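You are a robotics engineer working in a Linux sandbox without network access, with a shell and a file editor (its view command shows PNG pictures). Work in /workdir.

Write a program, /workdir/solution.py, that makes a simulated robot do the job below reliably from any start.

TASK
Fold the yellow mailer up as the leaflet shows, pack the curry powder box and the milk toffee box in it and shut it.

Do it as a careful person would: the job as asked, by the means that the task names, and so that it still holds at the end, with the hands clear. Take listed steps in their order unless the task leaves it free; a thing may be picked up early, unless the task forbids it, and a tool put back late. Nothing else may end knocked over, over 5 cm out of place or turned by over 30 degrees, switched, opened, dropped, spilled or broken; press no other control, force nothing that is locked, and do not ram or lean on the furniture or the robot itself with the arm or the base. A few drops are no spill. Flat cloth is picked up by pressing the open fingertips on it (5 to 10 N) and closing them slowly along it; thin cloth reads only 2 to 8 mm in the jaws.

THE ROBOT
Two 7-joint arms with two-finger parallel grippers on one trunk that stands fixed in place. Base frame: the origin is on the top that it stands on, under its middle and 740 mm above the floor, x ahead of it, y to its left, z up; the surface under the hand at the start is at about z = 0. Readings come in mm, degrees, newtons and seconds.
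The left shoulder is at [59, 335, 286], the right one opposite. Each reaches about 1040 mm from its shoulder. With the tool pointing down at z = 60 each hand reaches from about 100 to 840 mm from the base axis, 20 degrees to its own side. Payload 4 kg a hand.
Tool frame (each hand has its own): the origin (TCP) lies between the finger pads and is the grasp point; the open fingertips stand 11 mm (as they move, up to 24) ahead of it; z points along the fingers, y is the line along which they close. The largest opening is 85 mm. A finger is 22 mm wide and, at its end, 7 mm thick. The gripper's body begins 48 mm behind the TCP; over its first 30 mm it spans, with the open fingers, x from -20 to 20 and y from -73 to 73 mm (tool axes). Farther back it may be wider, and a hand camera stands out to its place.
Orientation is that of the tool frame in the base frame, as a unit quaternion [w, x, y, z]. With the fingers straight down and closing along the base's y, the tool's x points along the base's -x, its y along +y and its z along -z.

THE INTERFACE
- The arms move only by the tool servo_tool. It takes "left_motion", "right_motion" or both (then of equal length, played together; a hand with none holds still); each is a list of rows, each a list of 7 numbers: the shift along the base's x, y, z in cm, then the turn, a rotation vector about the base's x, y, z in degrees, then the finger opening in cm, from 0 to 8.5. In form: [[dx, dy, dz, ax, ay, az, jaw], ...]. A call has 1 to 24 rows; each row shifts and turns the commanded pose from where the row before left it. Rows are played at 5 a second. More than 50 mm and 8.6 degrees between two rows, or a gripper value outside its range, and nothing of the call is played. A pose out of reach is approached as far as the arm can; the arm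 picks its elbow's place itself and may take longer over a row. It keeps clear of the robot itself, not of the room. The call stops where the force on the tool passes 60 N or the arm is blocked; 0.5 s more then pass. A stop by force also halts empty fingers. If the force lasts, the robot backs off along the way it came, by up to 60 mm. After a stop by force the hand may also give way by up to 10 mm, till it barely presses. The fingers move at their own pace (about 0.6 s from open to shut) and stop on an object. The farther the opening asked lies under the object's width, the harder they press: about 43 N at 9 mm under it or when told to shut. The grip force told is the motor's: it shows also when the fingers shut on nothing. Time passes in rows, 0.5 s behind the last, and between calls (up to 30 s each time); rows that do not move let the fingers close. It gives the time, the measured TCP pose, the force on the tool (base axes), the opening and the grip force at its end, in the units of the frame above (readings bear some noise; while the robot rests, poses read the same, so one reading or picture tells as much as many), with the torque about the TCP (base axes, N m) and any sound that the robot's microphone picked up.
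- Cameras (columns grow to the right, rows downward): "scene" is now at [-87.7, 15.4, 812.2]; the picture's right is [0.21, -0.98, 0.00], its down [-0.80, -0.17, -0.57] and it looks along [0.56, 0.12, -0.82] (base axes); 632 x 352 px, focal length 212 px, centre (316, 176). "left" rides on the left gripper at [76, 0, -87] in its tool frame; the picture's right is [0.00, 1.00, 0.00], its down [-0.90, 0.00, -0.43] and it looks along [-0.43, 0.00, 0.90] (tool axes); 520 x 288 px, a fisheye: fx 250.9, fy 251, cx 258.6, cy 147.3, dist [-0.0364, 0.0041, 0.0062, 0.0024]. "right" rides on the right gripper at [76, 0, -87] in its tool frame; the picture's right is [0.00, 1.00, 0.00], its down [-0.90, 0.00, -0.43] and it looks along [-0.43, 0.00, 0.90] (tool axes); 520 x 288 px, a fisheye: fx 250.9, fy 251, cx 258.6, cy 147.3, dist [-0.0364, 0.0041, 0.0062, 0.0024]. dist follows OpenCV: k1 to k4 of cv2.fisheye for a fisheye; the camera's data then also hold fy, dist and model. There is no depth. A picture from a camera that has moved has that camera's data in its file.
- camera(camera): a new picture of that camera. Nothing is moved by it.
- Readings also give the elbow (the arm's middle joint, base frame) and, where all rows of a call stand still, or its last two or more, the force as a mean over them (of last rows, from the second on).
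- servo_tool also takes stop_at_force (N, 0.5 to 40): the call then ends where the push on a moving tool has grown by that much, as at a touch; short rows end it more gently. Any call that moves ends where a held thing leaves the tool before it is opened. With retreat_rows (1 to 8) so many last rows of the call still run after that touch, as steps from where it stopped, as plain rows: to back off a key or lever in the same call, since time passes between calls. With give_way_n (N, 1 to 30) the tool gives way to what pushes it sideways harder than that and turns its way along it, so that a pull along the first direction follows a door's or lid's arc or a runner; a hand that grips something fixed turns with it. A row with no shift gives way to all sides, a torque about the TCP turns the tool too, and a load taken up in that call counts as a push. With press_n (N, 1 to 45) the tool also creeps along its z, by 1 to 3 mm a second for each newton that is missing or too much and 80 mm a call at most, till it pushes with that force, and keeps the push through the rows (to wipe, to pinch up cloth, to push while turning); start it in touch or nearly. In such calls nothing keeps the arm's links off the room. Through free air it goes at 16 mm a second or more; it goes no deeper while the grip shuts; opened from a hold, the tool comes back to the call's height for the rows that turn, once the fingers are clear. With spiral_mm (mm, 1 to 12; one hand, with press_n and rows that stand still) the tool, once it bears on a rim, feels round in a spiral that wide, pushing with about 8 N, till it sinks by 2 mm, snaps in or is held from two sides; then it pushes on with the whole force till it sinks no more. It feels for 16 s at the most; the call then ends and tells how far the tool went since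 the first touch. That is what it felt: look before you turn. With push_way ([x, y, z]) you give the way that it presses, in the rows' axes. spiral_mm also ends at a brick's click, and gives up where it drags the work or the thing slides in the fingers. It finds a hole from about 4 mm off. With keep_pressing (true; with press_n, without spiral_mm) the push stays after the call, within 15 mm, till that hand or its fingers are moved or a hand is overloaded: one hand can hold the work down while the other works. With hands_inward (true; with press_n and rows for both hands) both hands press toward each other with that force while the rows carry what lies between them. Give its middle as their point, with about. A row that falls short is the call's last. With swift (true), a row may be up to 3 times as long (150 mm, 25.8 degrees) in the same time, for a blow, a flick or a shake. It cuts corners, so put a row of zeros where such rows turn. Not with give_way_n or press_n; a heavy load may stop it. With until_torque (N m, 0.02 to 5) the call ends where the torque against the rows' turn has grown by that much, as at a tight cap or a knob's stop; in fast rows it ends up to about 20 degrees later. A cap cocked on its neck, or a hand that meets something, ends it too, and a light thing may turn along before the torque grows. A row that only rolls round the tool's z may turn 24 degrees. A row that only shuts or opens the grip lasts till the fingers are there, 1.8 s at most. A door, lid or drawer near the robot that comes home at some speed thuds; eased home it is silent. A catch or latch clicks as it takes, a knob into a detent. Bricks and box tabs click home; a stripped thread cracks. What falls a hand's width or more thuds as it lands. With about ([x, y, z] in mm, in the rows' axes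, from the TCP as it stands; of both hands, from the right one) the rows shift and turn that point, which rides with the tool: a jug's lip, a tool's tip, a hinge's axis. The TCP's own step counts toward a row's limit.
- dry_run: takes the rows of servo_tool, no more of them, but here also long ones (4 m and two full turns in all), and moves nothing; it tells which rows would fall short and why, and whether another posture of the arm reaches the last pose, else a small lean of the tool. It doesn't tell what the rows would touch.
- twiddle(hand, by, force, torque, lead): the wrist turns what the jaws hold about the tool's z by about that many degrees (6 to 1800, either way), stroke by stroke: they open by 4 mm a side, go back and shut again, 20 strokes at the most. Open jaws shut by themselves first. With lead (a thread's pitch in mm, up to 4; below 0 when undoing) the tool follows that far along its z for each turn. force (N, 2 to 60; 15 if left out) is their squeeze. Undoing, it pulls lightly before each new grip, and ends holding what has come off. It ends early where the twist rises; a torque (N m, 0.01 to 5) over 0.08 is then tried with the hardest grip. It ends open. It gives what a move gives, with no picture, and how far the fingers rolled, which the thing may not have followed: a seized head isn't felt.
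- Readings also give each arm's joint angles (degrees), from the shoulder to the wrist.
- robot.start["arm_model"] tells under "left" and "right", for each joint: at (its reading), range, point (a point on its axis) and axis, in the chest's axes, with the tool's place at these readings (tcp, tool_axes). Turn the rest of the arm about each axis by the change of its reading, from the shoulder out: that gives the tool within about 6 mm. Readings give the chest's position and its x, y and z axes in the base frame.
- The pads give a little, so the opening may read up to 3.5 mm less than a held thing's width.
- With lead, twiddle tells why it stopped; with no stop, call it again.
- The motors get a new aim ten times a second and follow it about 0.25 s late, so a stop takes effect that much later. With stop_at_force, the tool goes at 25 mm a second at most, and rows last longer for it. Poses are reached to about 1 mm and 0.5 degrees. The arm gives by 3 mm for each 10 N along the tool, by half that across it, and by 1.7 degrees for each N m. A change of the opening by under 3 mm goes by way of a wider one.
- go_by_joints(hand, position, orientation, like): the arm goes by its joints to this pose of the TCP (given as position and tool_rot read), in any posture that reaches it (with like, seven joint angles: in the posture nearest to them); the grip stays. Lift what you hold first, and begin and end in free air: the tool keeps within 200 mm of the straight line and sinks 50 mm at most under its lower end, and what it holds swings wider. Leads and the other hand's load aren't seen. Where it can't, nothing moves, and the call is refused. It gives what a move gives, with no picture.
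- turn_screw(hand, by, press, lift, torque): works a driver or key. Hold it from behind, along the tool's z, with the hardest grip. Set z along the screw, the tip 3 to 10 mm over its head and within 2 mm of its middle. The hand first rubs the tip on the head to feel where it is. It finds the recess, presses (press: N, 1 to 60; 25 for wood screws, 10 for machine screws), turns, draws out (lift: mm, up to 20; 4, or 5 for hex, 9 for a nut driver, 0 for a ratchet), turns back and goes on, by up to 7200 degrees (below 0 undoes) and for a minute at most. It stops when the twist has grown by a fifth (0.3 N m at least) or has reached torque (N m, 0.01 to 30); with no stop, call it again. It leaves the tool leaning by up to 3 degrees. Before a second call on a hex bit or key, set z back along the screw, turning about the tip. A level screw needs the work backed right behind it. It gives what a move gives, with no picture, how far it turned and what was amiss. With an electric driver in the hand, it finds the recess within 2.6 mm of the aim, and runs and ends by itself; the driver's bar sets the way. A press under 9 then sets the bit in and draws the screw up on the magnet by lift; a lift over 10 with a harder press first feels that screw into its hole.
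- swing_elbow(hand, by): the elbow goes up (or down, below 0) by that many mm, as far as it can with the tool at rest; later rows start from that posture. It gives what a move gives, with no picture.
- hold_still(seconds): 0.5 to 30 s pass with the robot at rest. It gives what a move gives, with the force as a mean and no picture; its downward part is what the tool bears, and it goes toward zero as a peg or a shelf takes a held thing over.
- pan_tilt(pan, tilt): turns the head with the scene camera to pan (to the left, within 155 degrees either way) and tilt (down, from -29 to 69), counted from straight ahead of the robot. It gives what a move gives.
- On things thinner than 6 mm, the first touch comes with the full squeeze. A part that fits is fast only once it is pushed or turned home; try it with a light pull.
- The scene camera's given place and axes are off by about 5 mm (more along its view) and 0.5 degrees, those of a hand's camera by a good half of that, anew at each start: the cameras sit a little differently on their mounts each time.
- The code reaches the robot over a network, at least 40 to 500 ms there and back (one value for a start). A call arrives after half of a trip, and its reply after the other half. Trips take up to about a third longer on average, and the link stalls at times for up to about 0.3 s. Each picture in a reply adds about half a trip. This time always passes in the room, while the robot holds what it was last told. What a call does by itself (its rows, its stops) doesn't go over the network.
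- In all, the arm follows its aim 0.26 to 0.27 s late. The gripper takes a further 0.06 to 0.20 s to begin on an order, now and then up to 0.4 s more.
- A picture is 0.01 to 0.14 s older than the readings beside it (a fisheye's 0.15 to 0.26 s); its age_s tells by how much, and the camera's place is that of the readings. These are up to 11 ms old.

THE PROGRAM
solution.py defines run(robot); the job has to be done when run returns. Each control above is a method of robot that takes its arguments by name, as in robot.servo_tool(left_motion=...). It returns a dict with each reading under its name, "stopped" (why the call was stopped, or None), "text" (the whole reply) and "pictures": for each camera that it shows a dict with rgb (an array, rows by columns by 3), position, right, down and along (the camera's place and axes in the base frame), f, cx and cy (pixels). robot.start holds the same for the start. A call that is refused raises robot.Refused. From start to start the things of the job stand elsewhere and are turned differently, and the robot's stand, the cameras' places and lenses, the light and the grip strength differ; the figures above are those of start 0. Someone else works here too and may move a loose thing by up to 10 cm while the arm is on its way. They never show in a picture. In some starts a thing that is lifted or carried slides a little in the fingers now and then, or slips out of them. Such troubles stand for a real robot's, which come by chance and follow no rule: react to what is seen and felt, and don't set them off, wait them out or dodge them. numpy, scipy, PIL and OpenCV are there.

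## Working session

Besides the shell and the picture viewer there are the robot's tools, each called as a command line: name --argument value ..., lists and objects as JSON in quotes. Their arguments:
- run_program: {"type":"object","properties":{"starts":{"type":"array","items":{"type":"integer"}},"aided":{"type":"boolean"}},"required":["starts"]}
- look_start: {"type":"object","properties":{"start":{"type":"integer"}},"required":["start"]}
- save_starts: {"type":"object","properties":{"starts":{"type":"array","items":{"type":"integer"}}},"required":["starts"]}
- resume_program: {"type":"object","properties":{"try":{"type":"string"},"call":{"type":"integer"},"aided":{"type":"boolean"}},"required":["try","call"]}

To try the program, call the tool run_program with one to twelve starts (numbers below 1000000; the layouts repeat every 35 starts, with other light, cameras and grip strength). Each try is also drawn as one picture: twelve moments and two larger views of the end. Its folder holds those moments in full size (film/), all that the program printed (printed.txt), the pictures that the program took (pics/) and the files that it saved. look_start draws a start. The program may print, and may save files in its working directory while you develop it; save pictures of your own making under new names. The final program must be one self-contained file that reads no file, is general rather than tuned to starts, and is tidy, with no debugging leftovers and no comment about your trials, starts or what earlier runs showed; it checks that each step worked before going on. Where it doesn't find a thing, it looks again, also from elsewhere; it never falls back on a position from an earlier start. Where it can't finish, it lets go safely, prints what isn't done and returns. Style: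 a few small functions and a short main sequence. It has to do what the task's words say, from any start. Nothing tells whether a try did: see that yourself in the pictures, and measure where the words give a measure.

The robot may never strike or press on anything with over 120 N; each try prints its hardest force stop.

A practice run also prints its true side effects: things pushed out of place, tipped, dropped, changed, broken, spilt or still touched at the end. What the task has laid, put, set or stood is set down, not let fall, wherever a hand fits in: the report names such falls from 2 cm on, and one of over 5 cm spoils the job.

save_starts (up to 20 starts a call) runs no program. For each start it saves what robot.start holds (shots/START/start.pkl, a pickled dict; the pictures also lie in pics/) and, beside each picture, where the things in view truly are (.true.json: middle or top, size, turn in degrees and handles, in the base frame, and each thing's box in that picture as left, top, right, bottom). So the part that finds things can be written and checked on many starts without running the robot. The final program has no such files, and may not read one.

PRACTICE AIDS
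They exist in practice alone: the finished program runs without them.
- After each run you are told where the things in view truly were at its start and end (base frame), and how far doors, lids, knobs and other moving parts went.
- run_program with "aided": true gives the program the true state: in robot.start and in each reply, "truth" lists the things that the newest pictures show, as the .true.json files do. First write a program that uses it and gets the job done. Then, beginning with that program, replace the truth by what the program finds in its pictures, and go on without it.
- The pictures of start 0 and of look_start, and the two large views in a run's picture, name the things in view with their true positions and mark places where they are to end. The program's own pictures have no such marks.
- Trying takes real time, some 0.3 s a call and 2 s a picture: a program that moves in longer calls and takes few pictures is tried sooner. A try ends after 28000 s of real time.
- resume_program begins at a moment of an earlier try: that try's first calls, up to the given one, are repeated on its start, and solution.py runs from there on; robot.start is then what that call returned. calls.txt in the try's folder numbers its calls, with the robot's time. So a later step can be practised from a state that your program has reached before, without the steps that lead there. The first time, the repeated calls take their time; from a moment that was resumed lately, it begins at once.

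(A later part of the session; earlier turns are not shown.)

```bash
cd /workdir && cat src/p3_see.py src/p4_hand.py
```

```text
# ---------------------------------------------------------------- seeing the mailer
# A state is the mailer's place followed by the angles of its creases.

NAMES = list(PANELS)
SLOT = {name: 3 + i for i, name in enumerate(CREASES)}
CAMERAS = ('scene', *HANDS)
GOOD_SHARE = 0.68  # of the rim is found where the fit is right
REACHES = (14, 10, 7, 4, 3)  # how far from the model's rim the true one is looked for, round by round
MOUNT_DOUBT = np.repeat(vec(6, 0.6, 3.5, 0.35, 3.5, 0.35), 3)  # shift and turn of each camera on its mount
RIM, RIM_OUT = (np.concatenate([RIMS[name][i] for name in NAMES]) for i in (0, 1))
OWNER = np.concatenate([np.full(len(RIMS[name][0]), i) for i, name in enumerate(NAMES)])
FIRST = np.flatnonzero(np.diff(OWNER)) + 1
FOLD_RANGE = {'front': (0, 96), 'back': (0, 96), 'lid': (-12, 96), 'tuck': (-6, 96), 'front ear': (-48, 108),
              'back ear': (-30, 108), 'wing': (-24, 108), 'outer': (0, 90), 'top': (0, 90), 'inner': (0, 96)}
USUAL = [dict(zip((('outer', s), ('top', s), ('inner', s)), angles))
         for s in SIDES for angles in ((0, 0, 0), (42, 0, 18), (51, 30, 75), (60, 60, 25))]
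USUAL += [{('outer', s): 90, ('top', s): 88, ('inner', s): 92, ('front ear', s): 90, ('back ear', s): 90} for s in SIDES]
USUAL += [dict(zip(('back', 'lid', 'tuck'), angles))
          for angles in ((0, 0, 0), (0, 8, 0), (34, 16, 0), (77, 14, 0), (85, 50, 43), (90, 90, 88))]


def lineage(name):
    return [] if name is None else [name] + lineage(PANELS[name][0])


def panel_map():
    """Which panel each square mm of the flat blank belongs to."""
    owner = np.full((600, 600), -1, np.int16)
    for i, name in enumerate(NAMES):
        cv2.fillPoly(owner, [np.rint(vec(*PANELS[name][3])[:, ::-1] + 300).astype(np.int32)], i)
    return owner


PANEL_MAP = panel_map()
CARRIES = np.array([[crease in lineage(name) for crease in CREASES] for name in NAMES])
JOINED = np.array([[PANELS[a][0] == b or PANELS[b][0] == a for b in NAMES] + [False] for a in NAMES])


def panel_at(points):
    return PANEL_MAP[tuple(np.moveaxis(np.rint(points[..., :2] + 300).clip(0, 599).astype(int), -1, 0))]


CUT = ~JOINED[OWNER, panel_at(RIM + 1.6 * RIM_OUT)]


def frames_of(state):
    frames = panel_frames(dict(zip(CREASES, state[3:])), state)
    return (np.array([frames[name][i] for name in NAMES]) for i in (0, 1))


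def mounted(picture, mounts):
    """The picture with its camera's place put right."""
    shift, tilt = mounts.reshape(3, 2, 3)[CAMERAS.index(picture['camera'])]
    axes = picture['given'][1:]
    right, down, along = turn(tilt).T @ axes
    return dict(picture, position=picture['given'][0] + shift @ axes, right=right, down=down, along=along)


def with_robot(picture, balls):
    """The picture with a map of what speaks against card at each pixel; nothing does where the robot may hide it."""
    posts = [(x, y, z, radius) for x, y, radius, top in POSTS for z in range(30, min(top, 400), 40)]
    balls = np.r_[balls, posts]
    toward = balls[:, :3] - picture['position']
    size = (balls[:, 3] + 3) / norm(toward)
    across = unit(np.cross(toward, picture['right'] + 0.1))
    rings = heading(np.arange(0, 360, 30)) @ np.stack([across, unit(np.cross(toward, across))], 1)
    rings = project(picture, picture['position'] + unit(toward)[:, None] + rings * np.tan(np.arcsin(size.clip(0, 0.9)))[:, None, None])
    hidden = np.isnan(picture['yellow']).astype(np.uint8)
    for ring in rings[(size < 0.9) & (unit(toward) @ picture['along'] > 0.2)]:
        cv2.fillConvexPoly(hidden, np.rint(ring).astype(np.int32), 1)
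    against = np.clip((YELLOW - np.nan_to_num(picture['yellow'])) / 0.08, -1, 1)
    return dict(picture, hidden=hidden, against=np.where(hidden, against.clip(max=0), against).astype(np.float32),
                open_chroma=np.where(hidden & (against > 0), np.nan, picture['chroma']))


def card_depth(eye, points, R, shift):
    """How far behind each point the first card is that the line of sight meets; negative where the card hides it."""
    start, way = np.einsum('pji,pj->pi', R, eye - shift)[:, None], unit(points - eye) @ R
    distance = -start[..., 2] / (way[..., 2] + 1e-9)
    hit = (panel_at(start + distance[..., None] * way) == np.arange(len(R))[:, None]) & (distance > 0)
    return np.where(hit, distance, np.inf).min(0) - norm(points - eye)


def visible_rim(picture, R, shift):
    """The rim points at which the picture should show the yellow end, and the way out across the line of sight."""
    eye = picture['position']
    own_eye = np.einsum('pji,pj->pi', R, eye - shift)[OWNER]
    face = np.sign(own_eye[:, 2:]) * Z
    sight = unit(own_eye - RIM)
    out = unit(np.cross(np.cross(face, RIM_OUT), sight))
    points, out = (np.einsum('nij,nj->ni', R[OWNER], v) for v in (RIM + face, out))
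    points += shift[OWNER]
    inside, outside = card_depth(eye, np.r_[points - 2 * out, points + 4 * out], R, shift).reshape(2, -1)
    against_room, dark_strip = np.isinf(outside) & (np.abs(sight[:, 2]) > 0.08), CUT & (dot(sight, RIM_OUT) > 0.3)
    shown = (np.minimum(inside, outside) > -5) & (against_room | dark_strip)
    return np.flatnonzero(shown), points[shown], out[shown]


def find_edges(picture, points, out, reach):
    """Where, within reach of each point, the yellow ends: how far out, and how sharply; NaN if that can't be seen."""
    pixel = norm(points - picture['position']) / picture['f']
    count = int(2 * max(2, reach / np.median(pixel))) + 3
    steps = np.arange(-count, count + 1) / 2
    start = project(picture, points)
    pixels = start[:, None] + steps[:, None] * (project(picture, points + out * pixel[:, None]) - start)[:, None]
    chroma, against = sample(picture['open_chroma'], pixels), sample(picture['against'], pixels, 0)
    drop = (chroma[:, :-4] - chroma[:, 4:]) * (against[:, :-4] < 0.5)
    best = np.nan_to_num(drop[:, 1:-1] * (1 - 0.5 * (steps[3:-3] / steps[-3]) ** 2)).argmax(1) + 1
    before, peak, after = (drop[np.arange(len(best)), best + i] for i in (-1, 0, 1))
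    offset = steps[2:-2][best] + np.clip((after - before) / (4 * np.maximum(1e-3, 2 * peak - before - after)), -0.5, 0.5)
    sharpness = peak / (np.abs(chroma[np.arange(len(best)), best]) + 15)
    return offset * pixel, np.where(np.isnan(chroma[:, count - 3:count + 4].sum(1) + offset), np.nan, sharpness)


def misfit(pictures, state):
    """How badly a state fits: the area of card wrongly placed, less a reward for rims that are found."""
    R, shift = frames_of(state)
    outlines = np.einsum('nij,nj->ni', R[OWNER], RIM) + shift[OWNER]
    total = 0
    for picture in pictures:
        cover = np.zeros(picture['hidden'].shape, np.uint8)
        for outline in np.split(np.rint(project(picture, outlines).clip(-2000, 2000)).astype(np.int32), FIRST):
            cv2.fillPoly(cover, [outline], 1)
        total += cv2.mean(picture['against'], cover)[0] * cv2.countNonZero(cover) * picture['weight']
        if picture['camera'] != 'scene':
            _, points, out = visible_rim(picture, R, shift)
            offset, sharpness = find_edges(picture, points, out, 3)
            cells = project(picture, points + np.nan_to_num(offset)[:, None] * out) // 6 @ (1, 1000)
            total -= 200 * np.nansum(sharpness[np.unique(cells, return_index=True)[1]].clip(0.08, 0.28) - 0.18)
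    return total


def rim_equations(picture, state, reach):
    """For the rim points in view: their panels, how far off they are, how sharp, and how the unknowns would move them."""
    R, shift = frames_of(state)
    index, points, out = visible_rim(picture, R, shift)
    offset, sharpness = find_edges(picture, points, out, reach)
    hinges = np.einsum('pij,pj->pi', R[1:], [(*PANELS[name][1], 0) for name in CREASES]) + shift[1:]
    axes = np.einsum('pij,pj->pi', R[1:], [np.cross(PANELS[name][2], Z) for name in CREASES])
    moment = np.radians(np.cross(points, out))
    turning = moment @ np.r_[[Z], axes].T - out @ np.radians(np.cross(np.r_[[Z], axes], np.r_[shift[:1], hinges])).T
    turning[:, 1:] *= CARRIES[OWNER[index]]
    mounts = np.zeros((len(index), 3, 6))
    mounts[:, CAMERAS.index(picture['camera'])] = -np.c_[
        out @ picture['given'][1:].T, np.radians(np.cross(points - picture['position'], out)) @ picture['given'][1:].T]
    doubt = np.hypot(norm(points - picture['position']) / picture['f'], np.where(CUT[index], 1, 2))
    seen = ~np.isnan(sharpness)
    return [part[seen] for part in (OWNER[index], offset, sharpness, doubt, np.c_[out[:, :2], turning, mounts.reshape(-1, 18)])]


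def settled(state):
    """Which creases can't move any more, being part of a locked side."""
    folds = dict(zip(CREASES, state[3:]))
    return np.array([name[0] in ('front ear', 'back ear', 'outer', 'top', 'inner') and locked(folds, name[1]) for name in CREASES])


def refold(pictures, state, expected, creases):
    """Try these creases in their usual poses and at all angles, alone or with the next panel keeping its direction."""
    def cost(state):
        return misfit(pictures, state) + np.abs(state - expected)[3:].clip(max=30).sum() * 10

    def changed(change):
        return np.r_[state[:3], [change.get(name, angle) for name, angle in zip(CREASES, state[3:])]]

    state = min([state] + [changed(usual) for usual in USUAL if set(list(usual)[:3]) & set(creases)], key=cost)
    for name in creases:
        if settled(state)[CREASES.index(name)]:
            continue
        low, high = FOLD_RANGE[name if name in FOLD_RANGE else name[0]]
        follower = 'lid' if name == 'back' else ('inner', name[1]) if name[0] == 'outer' else None
        changes = [{name: angle} for angle in range(low, high + 1, 6)]
        if follower:
            changes += [{name: angle, follower: state[SLOT[follower]] + state[SLOT[name]] - angle}
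                        for angle in state[SLOT[name]] + vec(-24, -16, -8, 8, 16, 24) if low <= angle <= high]
        state = min([state] + [changed(change) for change in changes], key=cost)
    return state


def search(pictures, state, radius):
    """The state moved to the place, within radius, where the card covers the most yellow."""
    card = card_points(dict(zip(CREASES, state[3:])))[::3]
    low = GROUND[:, :, None] + CELL * np.arange(int(card[:, 2].max() / CELL) + 2)[:, None] * Z
    against = sum(sample(p['against'], project(p, low.reshape(len(low), -1, 3)), 0) for p in pictures).reshape(low.shape[:3])
    spots = GROUND[::2, ::2][(norm(GROUND[::2, ::2, :2] - state[:2]) < radius) & (against[::2, ::2].min(-1) < -0.5)]
    options = [state[:3]]
    for yaw in range(0, 360, 10) if len(spots) else ():
        cost = lookup(against.clip(-1, 1), spots[:, None] + placed((0, 0, yaw), card)).sum(-1)
        options.append(np.r_[spots[cost.argmin(), :2], state[2] + wrap(yaw - state[2])])

    def cost(place):
        return misfit(pictures, np.r_[place, state[3:]])

    def descend(place):
        for step in (12, 12, 6, 6, 3):
            for way in np.diag((1, 1, 0.4)) * step:
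                place = min((place, place + way, place - way), key=cost)
        return place

    return np.r_[min(map(descend, sorted(options, key=cost)[:3]), key=cost), state[3:]]


def view_cost(folds, eyes):
    """How badly cameras at these points would see the mailer: panels edge-on, or an open lid from behind."""
    cost = 0
    for name, (R, shift) in panel_frames(folds).items():
        facing = unit(eyes - R @ AREAS[name].mean(0) - shift) @ R[:, 2]
        cost += 300 * np.maximum(0, 0.2 - np.abs(facing))
        if name == 'lid' and folds['back'] + folds['lid'] < 125:
            cost += 200 * (facing < 0)
    return cost


class Eyes:
    """Fits the mailer's state to pictures, and learns on the way how the cameras sit on their mounts."""

    def __init__(self):
        self.mounts, self.certainty = np.zeros(18), np.diag(MOUNT_DOUBT ** -2)
        self.tried = set()  # the hands whose cameras have seen the mailer from several sides

    def refine(self, pictures, state, play, reaches):
        """Gauss-Newton on the rims, with the creases taken to be within play of where they are said to be."""
        prior, n = np.r_[state, self.mounts], len(state)
        guess, trust = prior.copy(), np.zeros((n + 18, n + 18))
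        trust[:n, :n], trust[n:, n:] = np.diag(np.r_[20, 20, 10, np.where(settled(state), 0.1, play)] ** -2), self.certainty
        for reach in reaches:
            rows = [rim_equations(mounted(picture, guess[n:]), guess[:n], reach) for picture in pictures]
            panel, offset, sharpness, doubt, slopes = (np.concatenate(part) for part in zip(*rows))
            change = np.zeros(n + 18)
            for _ in range(4):
                off = (offset - slopes @ change) / np.hypot(0.6 * doubt, reach / 4)
                weight = np.clip(sharpness / 0.12 - 1, 0, 1) / (1 + off ** 2) ** 2 / (doubt ** 2 + reach ** 2 / 8)
                information = trust + slopes.T * weight @ slopes
                change = np.linalg.solve(information, slopes.T @ (weight * offset) + trust @ (prior - guess))
            guess += change
        found = (sharpness > 0.16) & (np.abs(off) < 1.5)
        sharp = np.concatenate([np.full(len(row[0]), picture['camera'] != 'scene') for row, picture in zip(rows, pictures)])
        return Fit(guess[:n], guess[n:], np.linalg.inv(information),
                   *(np.bincount(panel[kind & sharp], minlength=len(NAMES)) for kind in (~found, found)))

    def fit(self, pictures, expected):
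        """A thorough fit, which also finds creases that are far from what was expected."""
        fit = self.refine(pictures, expected, 6, REACHES)
        for _ in range(3):
            doubtful = [name for name, own, missed, found in zip(CREASES, CARRIES.T, fit.missed[1:], fit.found[1:])
                        if missed > 0.3 * found + 2 or found < 4 or fit.missed[own].sum() > 0.3 * fit.found[own].sum() + 2]
            better = refold([mounted(picture, fit.mounts) for picture in pictures], fit.state, expected, doubtful)
            if np.array_equal(better, fit.state):
                break
            fit = self.refine(pictures, better, 6, (8, 5, 3, 3))
        return fit

    def find(self, pictures, expected, thorough):
        """The best fit; the mailer is searched for if it isn't seen where it was expected."""
        def fit_from(place):
            state = np.r_[place[:3], expected[3:]]
            return self.fit(pictures, state) if thorough else self.refine(pictures, state, 4, REACHES)

        near = self.refine(pictures, expected, 3, REACHES)
        fit = fit_from(near.state if near.share() > 0.5 else expected)
        if fit.share() < GOOD_SHARE:
            other = fit_from(search([mounted(picture, self.mounts) for picture in pictures], expected, 250))
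            fit = other if other.share() > fit.share() + 0.05 + abs(other.state[2] - expected[2]) / 900 else fit
        return fit

    def learn(self, fit):
        self.mounts = fit.mounts
        self.certainty = np.linalg.inv(fit.spread[-18:, -18:] + np.diag(MOUNT_DOUBT / 30) ** 2)


class Fit(namedtuple('Fit', 'state mounts spread missed found')):
    """A fitted state; missed and found count, by panel, the rim points that the hands' cameras should show."""

    def share(self):
        return self.found.sum() / (self.found.sum() + self.missed.sum() + 10)


# ---------------------------------------------------------------- seeing the goods

BORDER = 8  # a good's top is a pale label in a border of its own colour


def label_pattern(good, points):
    """Weights for points in a good's frame that add up to 1 on its border and to -1 on its label."""
    depth = np.minimum(good.length / 2 - np.abs(points[..., 0]), good.width / 2 - np.abs(points[..., 1]))
    border, label = (depth > 1) & (depth < BORDER), depth >= BORDER
    return (border / border.sum() - label / label.sum()).astype(np.float32)


def locate_good(good, picture, near, radius):
    """How well the picture shows a good within radius of near, by colour and by brightness, and its place."""
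    tint = np.clip((picture['red'] - good.tint[0]) / (good.tint[1] - good.tint[0]), 0, 1)
    cues = np.dstack([np.nan_to_num(tint), -np.log(np.nan_to_num(picture['bright'], nan=200) + 20)])

    def grid(size, step):
        return np.stack(np.meshgrid(*[np.arange(-(size // step), size // step + 1) * float(step)] * 2), -1)

    def seen(points):
        return sample(cues, project(picture, np.concatenate([points, np.full_like(points[..., :1], good.height)], -1)), 0)

    def score(contrasts):
        return np.sqrt(np.clip(contrasts, 0, (1, 0.6)).prod(-1))

    area, patch = near[:2] + grid(radius, 3), grid(54, 3)
    top = seen(area)
    scores = np.array([score(cv2.filter2D(top, -1, label_pattern(good, spun(patch, -yaw)))) for yaw in range(0, 180, 10)])
    yaw, *spot = np.unravel_index(scores.argmax(), scores.shape)
    place, patch = np.r_[area[tuple(spot)], 10 * yaw], grid(48, 1.5).reshape(-1, 2)
    weights = label_pattern(good, patch)
    for step in (3, 2, 1, 1, 0.5):
        places = place + step * np.array([(0, 0, 0), *NEIGHBOURS])
        scores = score(weights @ seen(places[:, None, :2] + spun(patch, places[:, 2:])))
        place = places[scores.argmax()]
    return scores.max(), place


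# ---------------------------------------------------------------- moving a hand

# The margin wanted, the height to carry a good under, and the room to leave to the posts, which the robot also checks.
ROUTE_TRIES = ((20, 150, 10), (25, 330, 10), (35, 330, 10), (22, None, 10), (50, None, 10), (24, 330, -15), (65, None, -15))


def room_slack(room, centres, berth, from_posts=4):
    """The room that an arm's balls have left to the things about and to the table."""
    free = np.minimum(lookup(room.from_things, centres) - berth, lookup(room.from_posts, centres) - from_posts) - RADII
    return np.minimum(free[..., :-1].min(-1), (centres[..., 2:, 2] - RADII[2:]).min(-1) + 5)


def clearance(room, hand, poses):
    """The balls of an arm in these base frame poses, the room left to its joints and to things, and its twist."""
    centres, slack, twist = arm_balls(hand, poses)
    for wrist in room.unreached[hand]:
        slack = np.minimum(slack, norm(centres[..., ON_HAND - 1, :] - wrist) - 30)
    return centres, np.minimum(slack, room_slack(room, centres, 4 + ELBOW_DRIFT)), twist


def find_route(hand, joints, ends, slacks, margin):
    """Four postures that lead from joints, at the first of two poses, to the other, and by how much that is too tight."""
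    goal = posture(hand, ends[1:])[0]
    steps = np.sin(np.linspace(0, np.pi / 2, 16))[:, None] ** 2
    jaws = np.repeat(ends[[0, 1, 1], 6], len(steps))[:, None]

    def judge(vias):
        knots = np.insert(vias, (0, 2), (joints, goal), axis=1)
        legs = np.diff(knots, axis=1)
        way = (knots[:, :3, None] + legs[:, :, None] * steps).reshape(len(vias), -1, 7)
        centres = balls_on(hand, *limbs(hand, way), jaws)
        tips, slack = centres[..., :2, :].mean(-2), slacks(centres)
        wanted = np.minimum(*[slack[:, :1, i, None] + norm(tips - tips[0, i]) / 4 for i in (0, -1)]).clip(max=margin)
        length = 6 * np.abs(legs).max(-1).sum(-1) + norm(np.diff(tips, axis=1)).sum(-1) / 2
        return knots, (np.maximum(0, wanted - slack) ** 2).sum((0, 2)), length, (wanted.clip(max=0) - slack).max((0, 2))

    lifted = np.repeat(ends[None], 7, 0)
    lifted[..., 2] = np.maximum(lifted[..., 2], vec(0, 45, 110, 170, 240, 310, 380)[:, None])
    lifted = posture(hand, lifted.reshape(-1, 7)).reshape(-1, 2, 7)
    lifted = (joints, goal) + wrap(lifted - (joints, goal))
    vias = np.concatenate([lifted + t * (lifted[:, ::-1] - lifted) for t in (0, 0.15, 0.33)])
    random = np.random.default_rng(margin)
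    for spread in (1, 1, 0.7, 0.5, 0.3, 1, 0.6, 0.3, 0.2, 0):
        knots, tight, length, shortfall = judge(vias.clip(*JOINT_RANGE))
        order = np.argsort(tight + length)[:6]
        if tight[order[0]] < 60:
            break
        noise = random.normal(size=(90, 2, 7)) * vec(14, 12, 0, 16, 10, 10, 25) * spread
        noise[..., 5] -= noise[..., 1] + noise[..., 3]
        vias = np.r_[knots[order, 1:3], np.tile(knots[order, 1:3], (15, 1, 1)) + noise]
    return knots[order[0]], shortfall[order[0]]


def rows_through(path, step):
    """Poses along the path no farther apart than step, each with an opening and the index of the pose that it leads to."""
    rows = []
    for index, (a, b) in enumerate(zip(path, path[1:])):
        d = b - a
        shift = norm(d[:3]) + abs(tip_ahead(b[6]) - tip_ahead(a[6]))
        count = int(max(shift / step, (norm(d[3:5]) + abs(d[5])) / min(8, step))) + 1
        rows += [(a + d * i / count, b[6], index) for i in range(1, count + 1)]
    return rows


class Hand:
    """One arm. Poses and forces go in and out in the mailer's frame."""

    def __init__(self, job, name):
        self.job, self.name = job, name
        self.jaw = min(85, self.read('opening'))
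        self.aim = self.measured()
        self.busy = False  # it holds the mailer
        self.pin_force = 0  # and presses it down so hard
        self.loaded = False  # it carries a good

    @property
    def other(self):
        return self.job.hands[OTHER[self.name]]

    def read(self, what):
        return np.array(self.job.reading[f'{self.name}_{what}'], float)

    def measured(self):
        w, *axis = self.read('tool_rot')
        return pose_of(self.read('position'), Rotation.from_quat([*axis, w]).as_matrix(), self.jaw)

    def pose(self):
        return placed(inverse(self.job.place), self.measured())

    def force(self):
        return placed((0, 0, -self.job.place[2]), self.read('ft_force'))

    def balls(self):
        tcp, R = tcp_of(self.measured())
        wrist = tcp - WRIST_TO_TCP * R[:, 2]
        return np.c_[balls_on(self.name, self.read('elbow'), wrist, R.T, self.read('opening')), RADII]

    def target(self):
        """The pose that the hand was last told; a free hand is simply taken to be there."""
        if norm(self.force()) < 2.5:
            self.aim = self.measured()
        return placed(inverse(self.job.place), self.aim)

    def move(self, *poses, step=40, **options):
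        """Go through the poses in rows of at most step. Tells whether a touch that was asked for ended the move."""
        path = placed(self.job.place, np.array([self.target(), *poses]))
        path[1:, 5] += 360 * np.round((path[0, 5] - path[1, 5]) / 360)
        rows, overloads = rows_through(path, step), 0
        while rows:
            self.job.reading = reading = self.job.robot.servo_tool(**self.motion(rows[:24]), **options)
            stopped = reading['stopped'] or ''
            short = re.search(r'row (\d+): ([^;]*); short by ([\d.]+) mm and ([\d.]+)', reading['text'])
            last = short or re.search(r'row (\d+)', stopped)
            done = int(last[1]) if last else min(24, len(rows))
            reached, self.jaw, _ = rows[done - 1]
            self.aim = self.measured() if stopped or short or options else reached
            if short and max(float(short[3]), float(short[4])) > 5:
                raise self.give_up(reached, short[2])
            if overloads < 2 and self.other.pin_again(stopped):
                done, overloads = max(0, done - 2), overloads + 1
            elif stopped and 'left the tool' not in stopped:
                if 'stop_at_force' in options:
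                    return True
                raise Trouble(f'the {self.name} arm was {stopped}')
            rows = rows[done:]
            if rows and (stopped or short or options):
                rest = path[rows[0][2] + 1:]
                rest[:, 5] += 360 * np.round((self.aim[5] - rows[0][0][5]) / 360)
                path = np.r_[[self.aim], rest]
                rows = rows_through(path, step)
        return False

    def give_up(self, pose, why):
        """Note a base frame pose that the arm can't get to, so that later plans avoid it."""
        self.job.room.unreached[self.name].append(arm_balls(self.name, pose)[0][ON_HAND - 1])
        return Trouble(f'the {self.name} hand fell short: {why}')

    def motion(self, rows):
        frames = [tcp_of(pose) for pose in (self.aim, *(row[0] for row in rows))]
        return {f'{self.name}_motion': [
            np.r_[(q - p) / 10, Rotation.from_matrix(S @ R.T).as_rotvec(degrees=True), row[1] / 10].tolist()
            for (p, R), (q, S), row in zip(frames, frames[1:], rows)]}

    def shift(self, by, **options):
        return self.move(self.target() + np.r_[by, 0, 0, 0, 0], **options)

    def grip(self, jaw, rows=3, **options):
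        """Change the opening with the hand standing still."""
        tcp, R = tcp_of(self.target())
        self.move(*[pose_of(tcp, R, jaw)] * rows, **options)

    def check_grip(self, what):
        if self.read('opening') < 2:
            raise Trouble(f'the fingers missed {what}')

    def touch(self, depth, force=3):
        return self.shift(-depth * Z, step=5, stop_at_force=force)

    def press(self, force, jaw=None, rows=5, **options):
        self.grip(self.jaw if jaw is None else jaw, rows, press_n=force, push_way=DOWN, **options)

    def pin(self, force):
        """Press down and stay so while the other hand works."""
        self.press(force, keep_pressing=True)
        self.busy, self.pin_force = True, force

    def pin_again(self, stopped):
        """Take up the pressing anew if it is this hand's overload that has stopped a move."""
        if self.pin_force and f'({self.name} hand)' in stopped:
            self.pin(self.pin_force)
            return True
        return False

    def travel(self, goal):
        if not self.other.busy:
            self.other.park()
        self.go(placed(self.job.place, goal))

    def go(self, goal):
        if not self.try_to_go(goal):
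            raise self.give_up(goal, 'there is no free way')

    def try_to_go(self, goal):
        """Go to a base frame pose through free air, round the card, the other arm and the things in the room."""
        for margin, ceiling, from_posts in ROUTE_TRIES:
            postures, shortfall = find_route(self.name, self.read('joint angles'), np.array([self.measured(), goal]),
                                             self.route_slacks(ceiling, from_posts), margin)
            try:
                if shortfall < 8:
                    self.follow(postures, goal)
                    return True
            except self.job.robot.Refused:
                continue
        return False

    def route_slacks(self, ceiling, from_posts):
        """What tells the room left on a route. With a ceiling, a good is carried under it and over bare table."""
        room, folds, other = self.job.room, self.job.folds, self.other.balls()
        swayed = [card_balls({**folds, 'back': folds['back'] + sway}, LID) for sway in (-7, 7) if folds['back'] > 20]
        card = cKDTree(placed(self.job.place, np.concatenate([card_balls(folds), *swayed])[:, :3]))
        radii = np.r_[RADII[:2] + (35 if self.loaded else 6), RADII[2:]]

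        def slacks(centres):
            tips = centres[..., :2, :].mean(-2)
            from_card = card.query(centres[..., :ON_HAND, :], distance_upper_bound=130)[0] - radii[:ON_HAND]
            kinds = [room_slack(room, centres, 25, from_posts), tips[..., 2] - 35, from_card.min(-1).clip(max=99),
                     gap(centres[..., :-1, :], radii[:-1], other) - ARM_MARGIN]
            if self.loaded:
                kinds += [lookup(field, tips) - 55 for field in (room.from_things, room.from_posts)]
            if self.loaded and ceiling:
                kinds += [lookup(room.inside, tips) - 40, lookup(room.from_footprints, tips) - 30, ceiling - tips[..., 2]]
            return np.array(kinds)
        return slacks

    def follow(self, postures, goal):
        """Go through the postures in short swings. The fingers open or shut after the first leg."""
        for leg, (start, end) in enumerate(zip(postures, postures[1:])):
            if leg == 1 and abs(goal[6] - self.jaw) > 1:
                self.grip(goal[6], 1)
            count = int(np.ceil((np.abs(end - start) / (70, 30, 70, 50, 70, 70, 400)).max() - 0.03))
            for joints in np.linspace(start, end, count + 1)[1:None if leg < 2 else -1]:
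                _, wrist, axes = limbs(self.name, joints)
                self.swing(wrist + WRIST_TO_TCP * axes[2], axes.T, joints)
        self.swing(*tcp_of(goal), postures[-1])

    def swing(self, tcp, R, joints):
        for _ in range(2):
            self.job.reading = self.job.robot.go_by_joints(
                hand=self.name, position=tcp.tolist(), orientation=np.roll(Rotation.from_matrix(R).as_quat(), 1).tolist(),
                like=joints.tolist())
            self.aim, stopped = self.measured(), self.job.reading['stopped']
            if not stopped:
                return
            if not self.other.pin_again(stopped):
                break
        raise Trouble(f'the {self.name} arm was {stopped}')

    def park(self):
        """Go home; where the other hand is in the way, that goes first."""
        if norm(self.measured()[:3] - home(self.name)[:3]) > 20:
            try:
                self.go(home(self.name))
            except Trouble:
                self.other.go(home(self.other.name))
                self.go(home(self.name))

    def let_go(self):
        """Open the fingers if they hold something, and lift them clear."""
        if self.read('opening') > self.jaw + 1.5 or 2 < self.jaw < 22:
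            self.grip(min(85, self.read('opening') + 24))
        if self.busy or self.pose()[2] < 70:
            try:
                self.shift(6 * Z)
                self.shift(max(20, 85 - self.pose()[2]) * Z)
            except Trouble:
                above = self.measured() + 60 * UP
                self.swing(*tcp_of(above), self.read('joint angles').clip(*JOINT_RANGE))
        self.busy, self.pin_force, self.loaded = False, 0, False
```

```bash
cd /workdir && cat src/p5_plan.py
```

```text
# ---------------------------------------------------------------- where to work

PARKED = {hand: np.c_[arm_balls(hand, home(hand))[0], RADII] for hand in HANDS}
ARM_MARGIN = 22  # the robot keeps its arms this far apart
BASE_CORNERS = vec((80, 45, 0), (-80, 45, 0), (80, -45, 0), (-80, -45, 0))
GRID_STEP = vec(20, 20, 15)
GRID = vec(-40, -540, 0) + GRID_STEP * np.moveaxis(np.indices((36, 56, 24)), 0, -1)
NEIGHBOURS = [n for n in itertools.product((-1, 0, 1), repeat=3) if any(n)]
TOO_TIGHT, MOVE_COST = 3000, 120

Station = namedtuple('Station', 'cost place part worker')
Scene = namedtuple('Scene', 'hold strokes')


def shortage(slack):
    return 2 * np.maximum(0, 15 - slack) ** 2


def mirrored(poses, s):
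    """Poses laid out for side +1, for side s."""
    return np.array(poses, float) * (s, 1, 1, s, 1, s, 1) + (0, 0, 0, 0, 0, 90 * (1 - s), 0)


class Stroke:
    """The ways, each a row of poses and with its cost, in which a hand can do the same thing."""

    def __init__(self, ways, cost, avoid=None, presses=False):
        self.ways, self.presses = ways, presses
        self.keys = ways[:, np.unique(np.linspace(0, ways.shape[1] - 1, 6).round().astype(int))]
        self.cost = np.array(cost, float)
        if avoid is not None:
            hand = arm_balls('left', self.keys)[0][..., 2:ON_HAND, :]
            slack = np.array([gap(balls, SNUG_RADII, avoid) for balls in hand]).min(-1)
            self.cost += shortage(slack) / 2 + 20 * np.maximum(0, 5 - slack) ** 2

    def own_cost(self, room, hand, place):
        centres, slack, twist = clearance(room, hand, placed(place, self.keys))
        twist = np.unwrap(twist, period=360)
        if self.presses:
            slack = np.minimum(slack, lookup(room.inside, centres[..., :2, :]).min(-1) - 20)
        slack = np.minimum(slack, 2 * (165 - np.abs(twist)))
        return self.cost + (shortage(slack) + np.maximum(0, np.abs(twist) - 125) ** 2 / 4).max(-1), centres

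    def best(self, room, hand, place, others):
        """The way that keeps clear best: its cost, its cost without the other arm, its poses, the arm's balls."""
        own, centres = self.own_cost(room, hand, place)
        few = np.argsort(own)[:50]
        cost = own[few] + shortage(gap(centres[few], RADII, others) - ARM_MARGIN).max(-1)
        i = few[cost.argmin()]
        return cost.min(), own[i], self.ways[i], np.concatenate([np.c_[c, RADII] for c in centres[i]])

    def reach_cost(self, hand, places):
        """A quick lower bound of the cost at many places."""
        wrists = self.keys[..., :3] - (WRIST_TO_TCP + tip_ahead(self.keys[..., 6:])) * tool_axes(self.keys)[2]
        wrists, few = np.unique(wrists.round(), axis=0, return_index=True)
        shoulder = np.c_[spun(SHOULDER[hand][:2] - places[:, :2], -places[:, 2]), np.full(len(places), 286)]
        reach = np.sqrt(dot(wrists, wrists)[..., None] + dot(shoulder, shoulder) - 2 * wrists @ shoulder.T)
        return shortage(np.minimum(reach - 252, 722 - reach)).max(1).min(0)


def backed(poses, by):
    """The poses drawn back along the fingers."""
    return poses - by * tool_axes(poses)[2] @ np.eye(3, 7)


def stroke(s, poses, turns=(0,), give=(0, 0), approach=0, **options):
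    """A stroke for side s, whose camera may be turned by turns and whose lean may differ by up to give.

    With approach, it begins so far back along the fingers."""
    steps = [np.arange(-g, g + 1, 10 if g > 15 else 5) for g in give]
    changes = np.array([(0, 0, 0, x, y, t, 0) for t in turns for x in steps[0] for y in steps[1]], float)
    size = norm(changes[:, 3:5] / (np.array(give) + 1))
    ways = mirrored(poses + changes[size <= 1, None], s)
    if approach:
        ways = np.concatenate([backed(ways[:, :1], approach), ways], 1)
    return Stroke(ways, 150 * size[size <= 1] ** 2, **options)


def arrange(room, scenes, worker, place, limit=np.inf):
    """The cost of doing these scenes at a place, and the poses chosen for their holds and strokes."""
    total, ways = 0, []
    for hold, strokes in scenes:
        others = PARKED[OTHER[worker]]
        chosen = [s.best(room, worker, place, others) for s in strokes]
        if hold and total + sum(c[1] for c in chosen) < limit:
            busy = np.concatenate([c[3] for c in chosen]) if chosen else PARKED[worker]
            _, cost, way, others = hold.best(room, OTHER[worker], place, busy)
            total, ways = total + cost, ways + [way]
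            if total < limit:
                chosen = [s.best(room, worker, place, others) for s in strokes]
        total, ways = total + sum(c[0] for c in chosen), ways + [c[2] for c in chosen]
        if total >= limit:
            break
    return total, ways


def card_slack(room, places, points):
    """How much room the card has at each of the places. Flat parts pass under the robot's posts."""
    slack = lookup(room.inside, placed(places[:, None], BASE_CORNERS)).min(-1)
    middle, (c, s) = places * (1, 1, 0), heading(places[:, 2]).T
    axes = np.array([np.c_[c, s, 0 * c], np.c_[-s, c, 0 * c], Z + 0 * middle])
    for point in points:
        for field in (room.from_things, room.from_posts) if point[2] > 6 else (room.from_footprints,):
            slack = np.minimum(slack, lookup(field, middle + np.tensordot(point, axes, 1)))
    return slack


def mover(folds, turning=False):
    """The hold by which the mailer is slid: a pinch of its front wall, or fingertips on the flat blank.

    Pressed on its large base the blank hardly turns; pressed on a small panel it does."""
    if folds['front'] > 50:
        return stroke(1, [at(0, -51.5, 30)], (0, 180), (20, 0))
    holds = [at(0, 10, 3, camera=camera, jaw=70) for camera in ANY_WAY]
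    holds += [at(185 * s, 0, 3, camera=camera, jaw=62) for s in SIDES for camera in (0, 180) if turning]
    return Stroke(np.array(holds)[:, None], [400 * turning * (hold[0] == 0) for hold in holds], presses=True)


def spread_costs(room, place, folds):
    """A grid of places, and what it costs to slide the mailer from place to each of them."""
    start = np.rint((place - GRID[0, 0, 0]) / GRID_STEP).astype(int) % GRID.shape[:3]
    places = GRID + place - GRID[tuple(start)]
    slack = np.full(GRID.shape[:3], -99.0)
    slack[1:-1, 1:-1] = card_slack(room, places[1:-1, 1:-1].reshape(-1, 3), card_rim(folds)).reshape(34, 54, 24)
    free = slack > min(0, slack[tuple(start)]) - 6
    holds = [mover(folds).ways[:, 0].mean(0) * (1, 1, 1, 0, 0, 0, 1) + at(0, 0, 0, camera=turned) for turned in (0, 180)]
    hand_slack = [clearance(room, hand, placed(places[free], hold))[1] for hand in HANDS for hold in holds]
    toll = np.full(slack.shape, np.inf)
    toll[free] = 1 + (shortage(slack[free] - 5) + shortage(np.max(hand_slack, 0))) / 100
    cost, old = np.full(slack.shape, np.inf), None
    cost[tuple(start)] = 0
    while not np.array_equal(cost, old):
        old = cost
        for n in NEIGHBOURS:
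            cost = np.minimum(cost, np.roll(cost, n, (0, 1, 2)) + toll * norm(n * vec(7, 7, 12)))
    return places, cost


def find_path(room, start, goal, folds):
    """The places through which to slide the mailer."""
    places, cost = spread_costs(room, goal, folds)
    off = norm(places[..., :2] - start[:2]) + 2 * np.abs(wrap(places[..., 2] - start[2]))
    nodes = [np.unravel_index(np.argmin(cost + 50 * off), cost.shape)]
    while cost[nodes[-1]] > 0:
        around = [tuple(np.add(nodes[-1], n) % cost.shape) for n in NEIGHBOURS]
        nodes.append(min(around, key=cost.__getitem__))
    path = np.array([start, *(places[node] for node in nodes[1:]), goal][:max(2, len(nodes))])
    path[:, 2] = np.degrees(np.unwrap(np.radians(path[:, 2])))
    return path


def find_station(room, place, folds, layouts, hands, failed_at):
    """The cheapest place to slide the mailer to, part to work on and hand to do it."""
    def dislike(places):
        return 200 * sum((norm(places[..., :2] - p[:2]) < 50) & (np.abs(wrap(places[..., 2] - p[2])) < 25) for p in failed_at)

    best = Station(TOO_TIGHT, None, None, None)
    for (part, (scenes, swept)), worker in itertools.product(layouts.items(), hands):
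        cost = dislike(place) + shortage(card_slack(room, place[None], swept)[0])
        cost += arrange(room, scenes, worker, place, best.cost)[0]
        if cost < best.cost:
            best = Station(cost, place, part, worker)
    covered = folds['back'] + folds['lid'] > 115  # the lid keeps a hand from taking the front wall
    if best.cost < MOVE_COST + 50 or covered and best.place is not None:
        return best
    if covered:
        raise Trouble('there is no room for the hands')
    places, travel = spread_costs(room, place, folds)
    places, travel = places[travel < np.inf], travel[travel < np.inf]
    travel += MOVE_COST + dislike(places)
    bounds = {}
    for part, (scenes, swept) in layouts.items():
        standing = travel + shortage(card_slack(room, places, swept))
        for worker in hands:
            jobs = [(s, worker) for scene in scenes for s in scene.strokes]
            jobs += [(scene.hold, OTHER[worker]) for scene in scenes if scene.hold]
            bounds[part, worker] = standing, standing + sum(s.reach_cost(hand, places) for s, hand in jobs)
    off = (places - place) / GRID_STEP
    wanted = (np.rint(off[:, :2]) % 2 == 0).all(-1)
    for _ in range(3):
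        queue = [(bound[i], standing[i], i, key) for key, (standing, bound) in bounds.items()
                 for i in np.flatnonzero(wanted & (bound < best.cost))]
        for bound, standing, i, (part, worker) in sorted(queue, key=lambda item: item[0]):
            if bound < best.cost:
                cost = standing + arrange(room, layouts[part][0], worker, places[i], best.cost - standing)[0]
                if cost < best.cost:
                    best = Station(cost, places[i], part, worker)
        if best.place is None:
            raise Trouble('there is no place on the table with room for the hands')
        wanted = (norm(places[:, :2] - best.place[:2]) < 30) & (np.abs(wrap(places[:, 2] - best.place[2])) < 20)
        bounds = {(best.part, best.worker): bounds[best.part, best.worker]}
    return best
```

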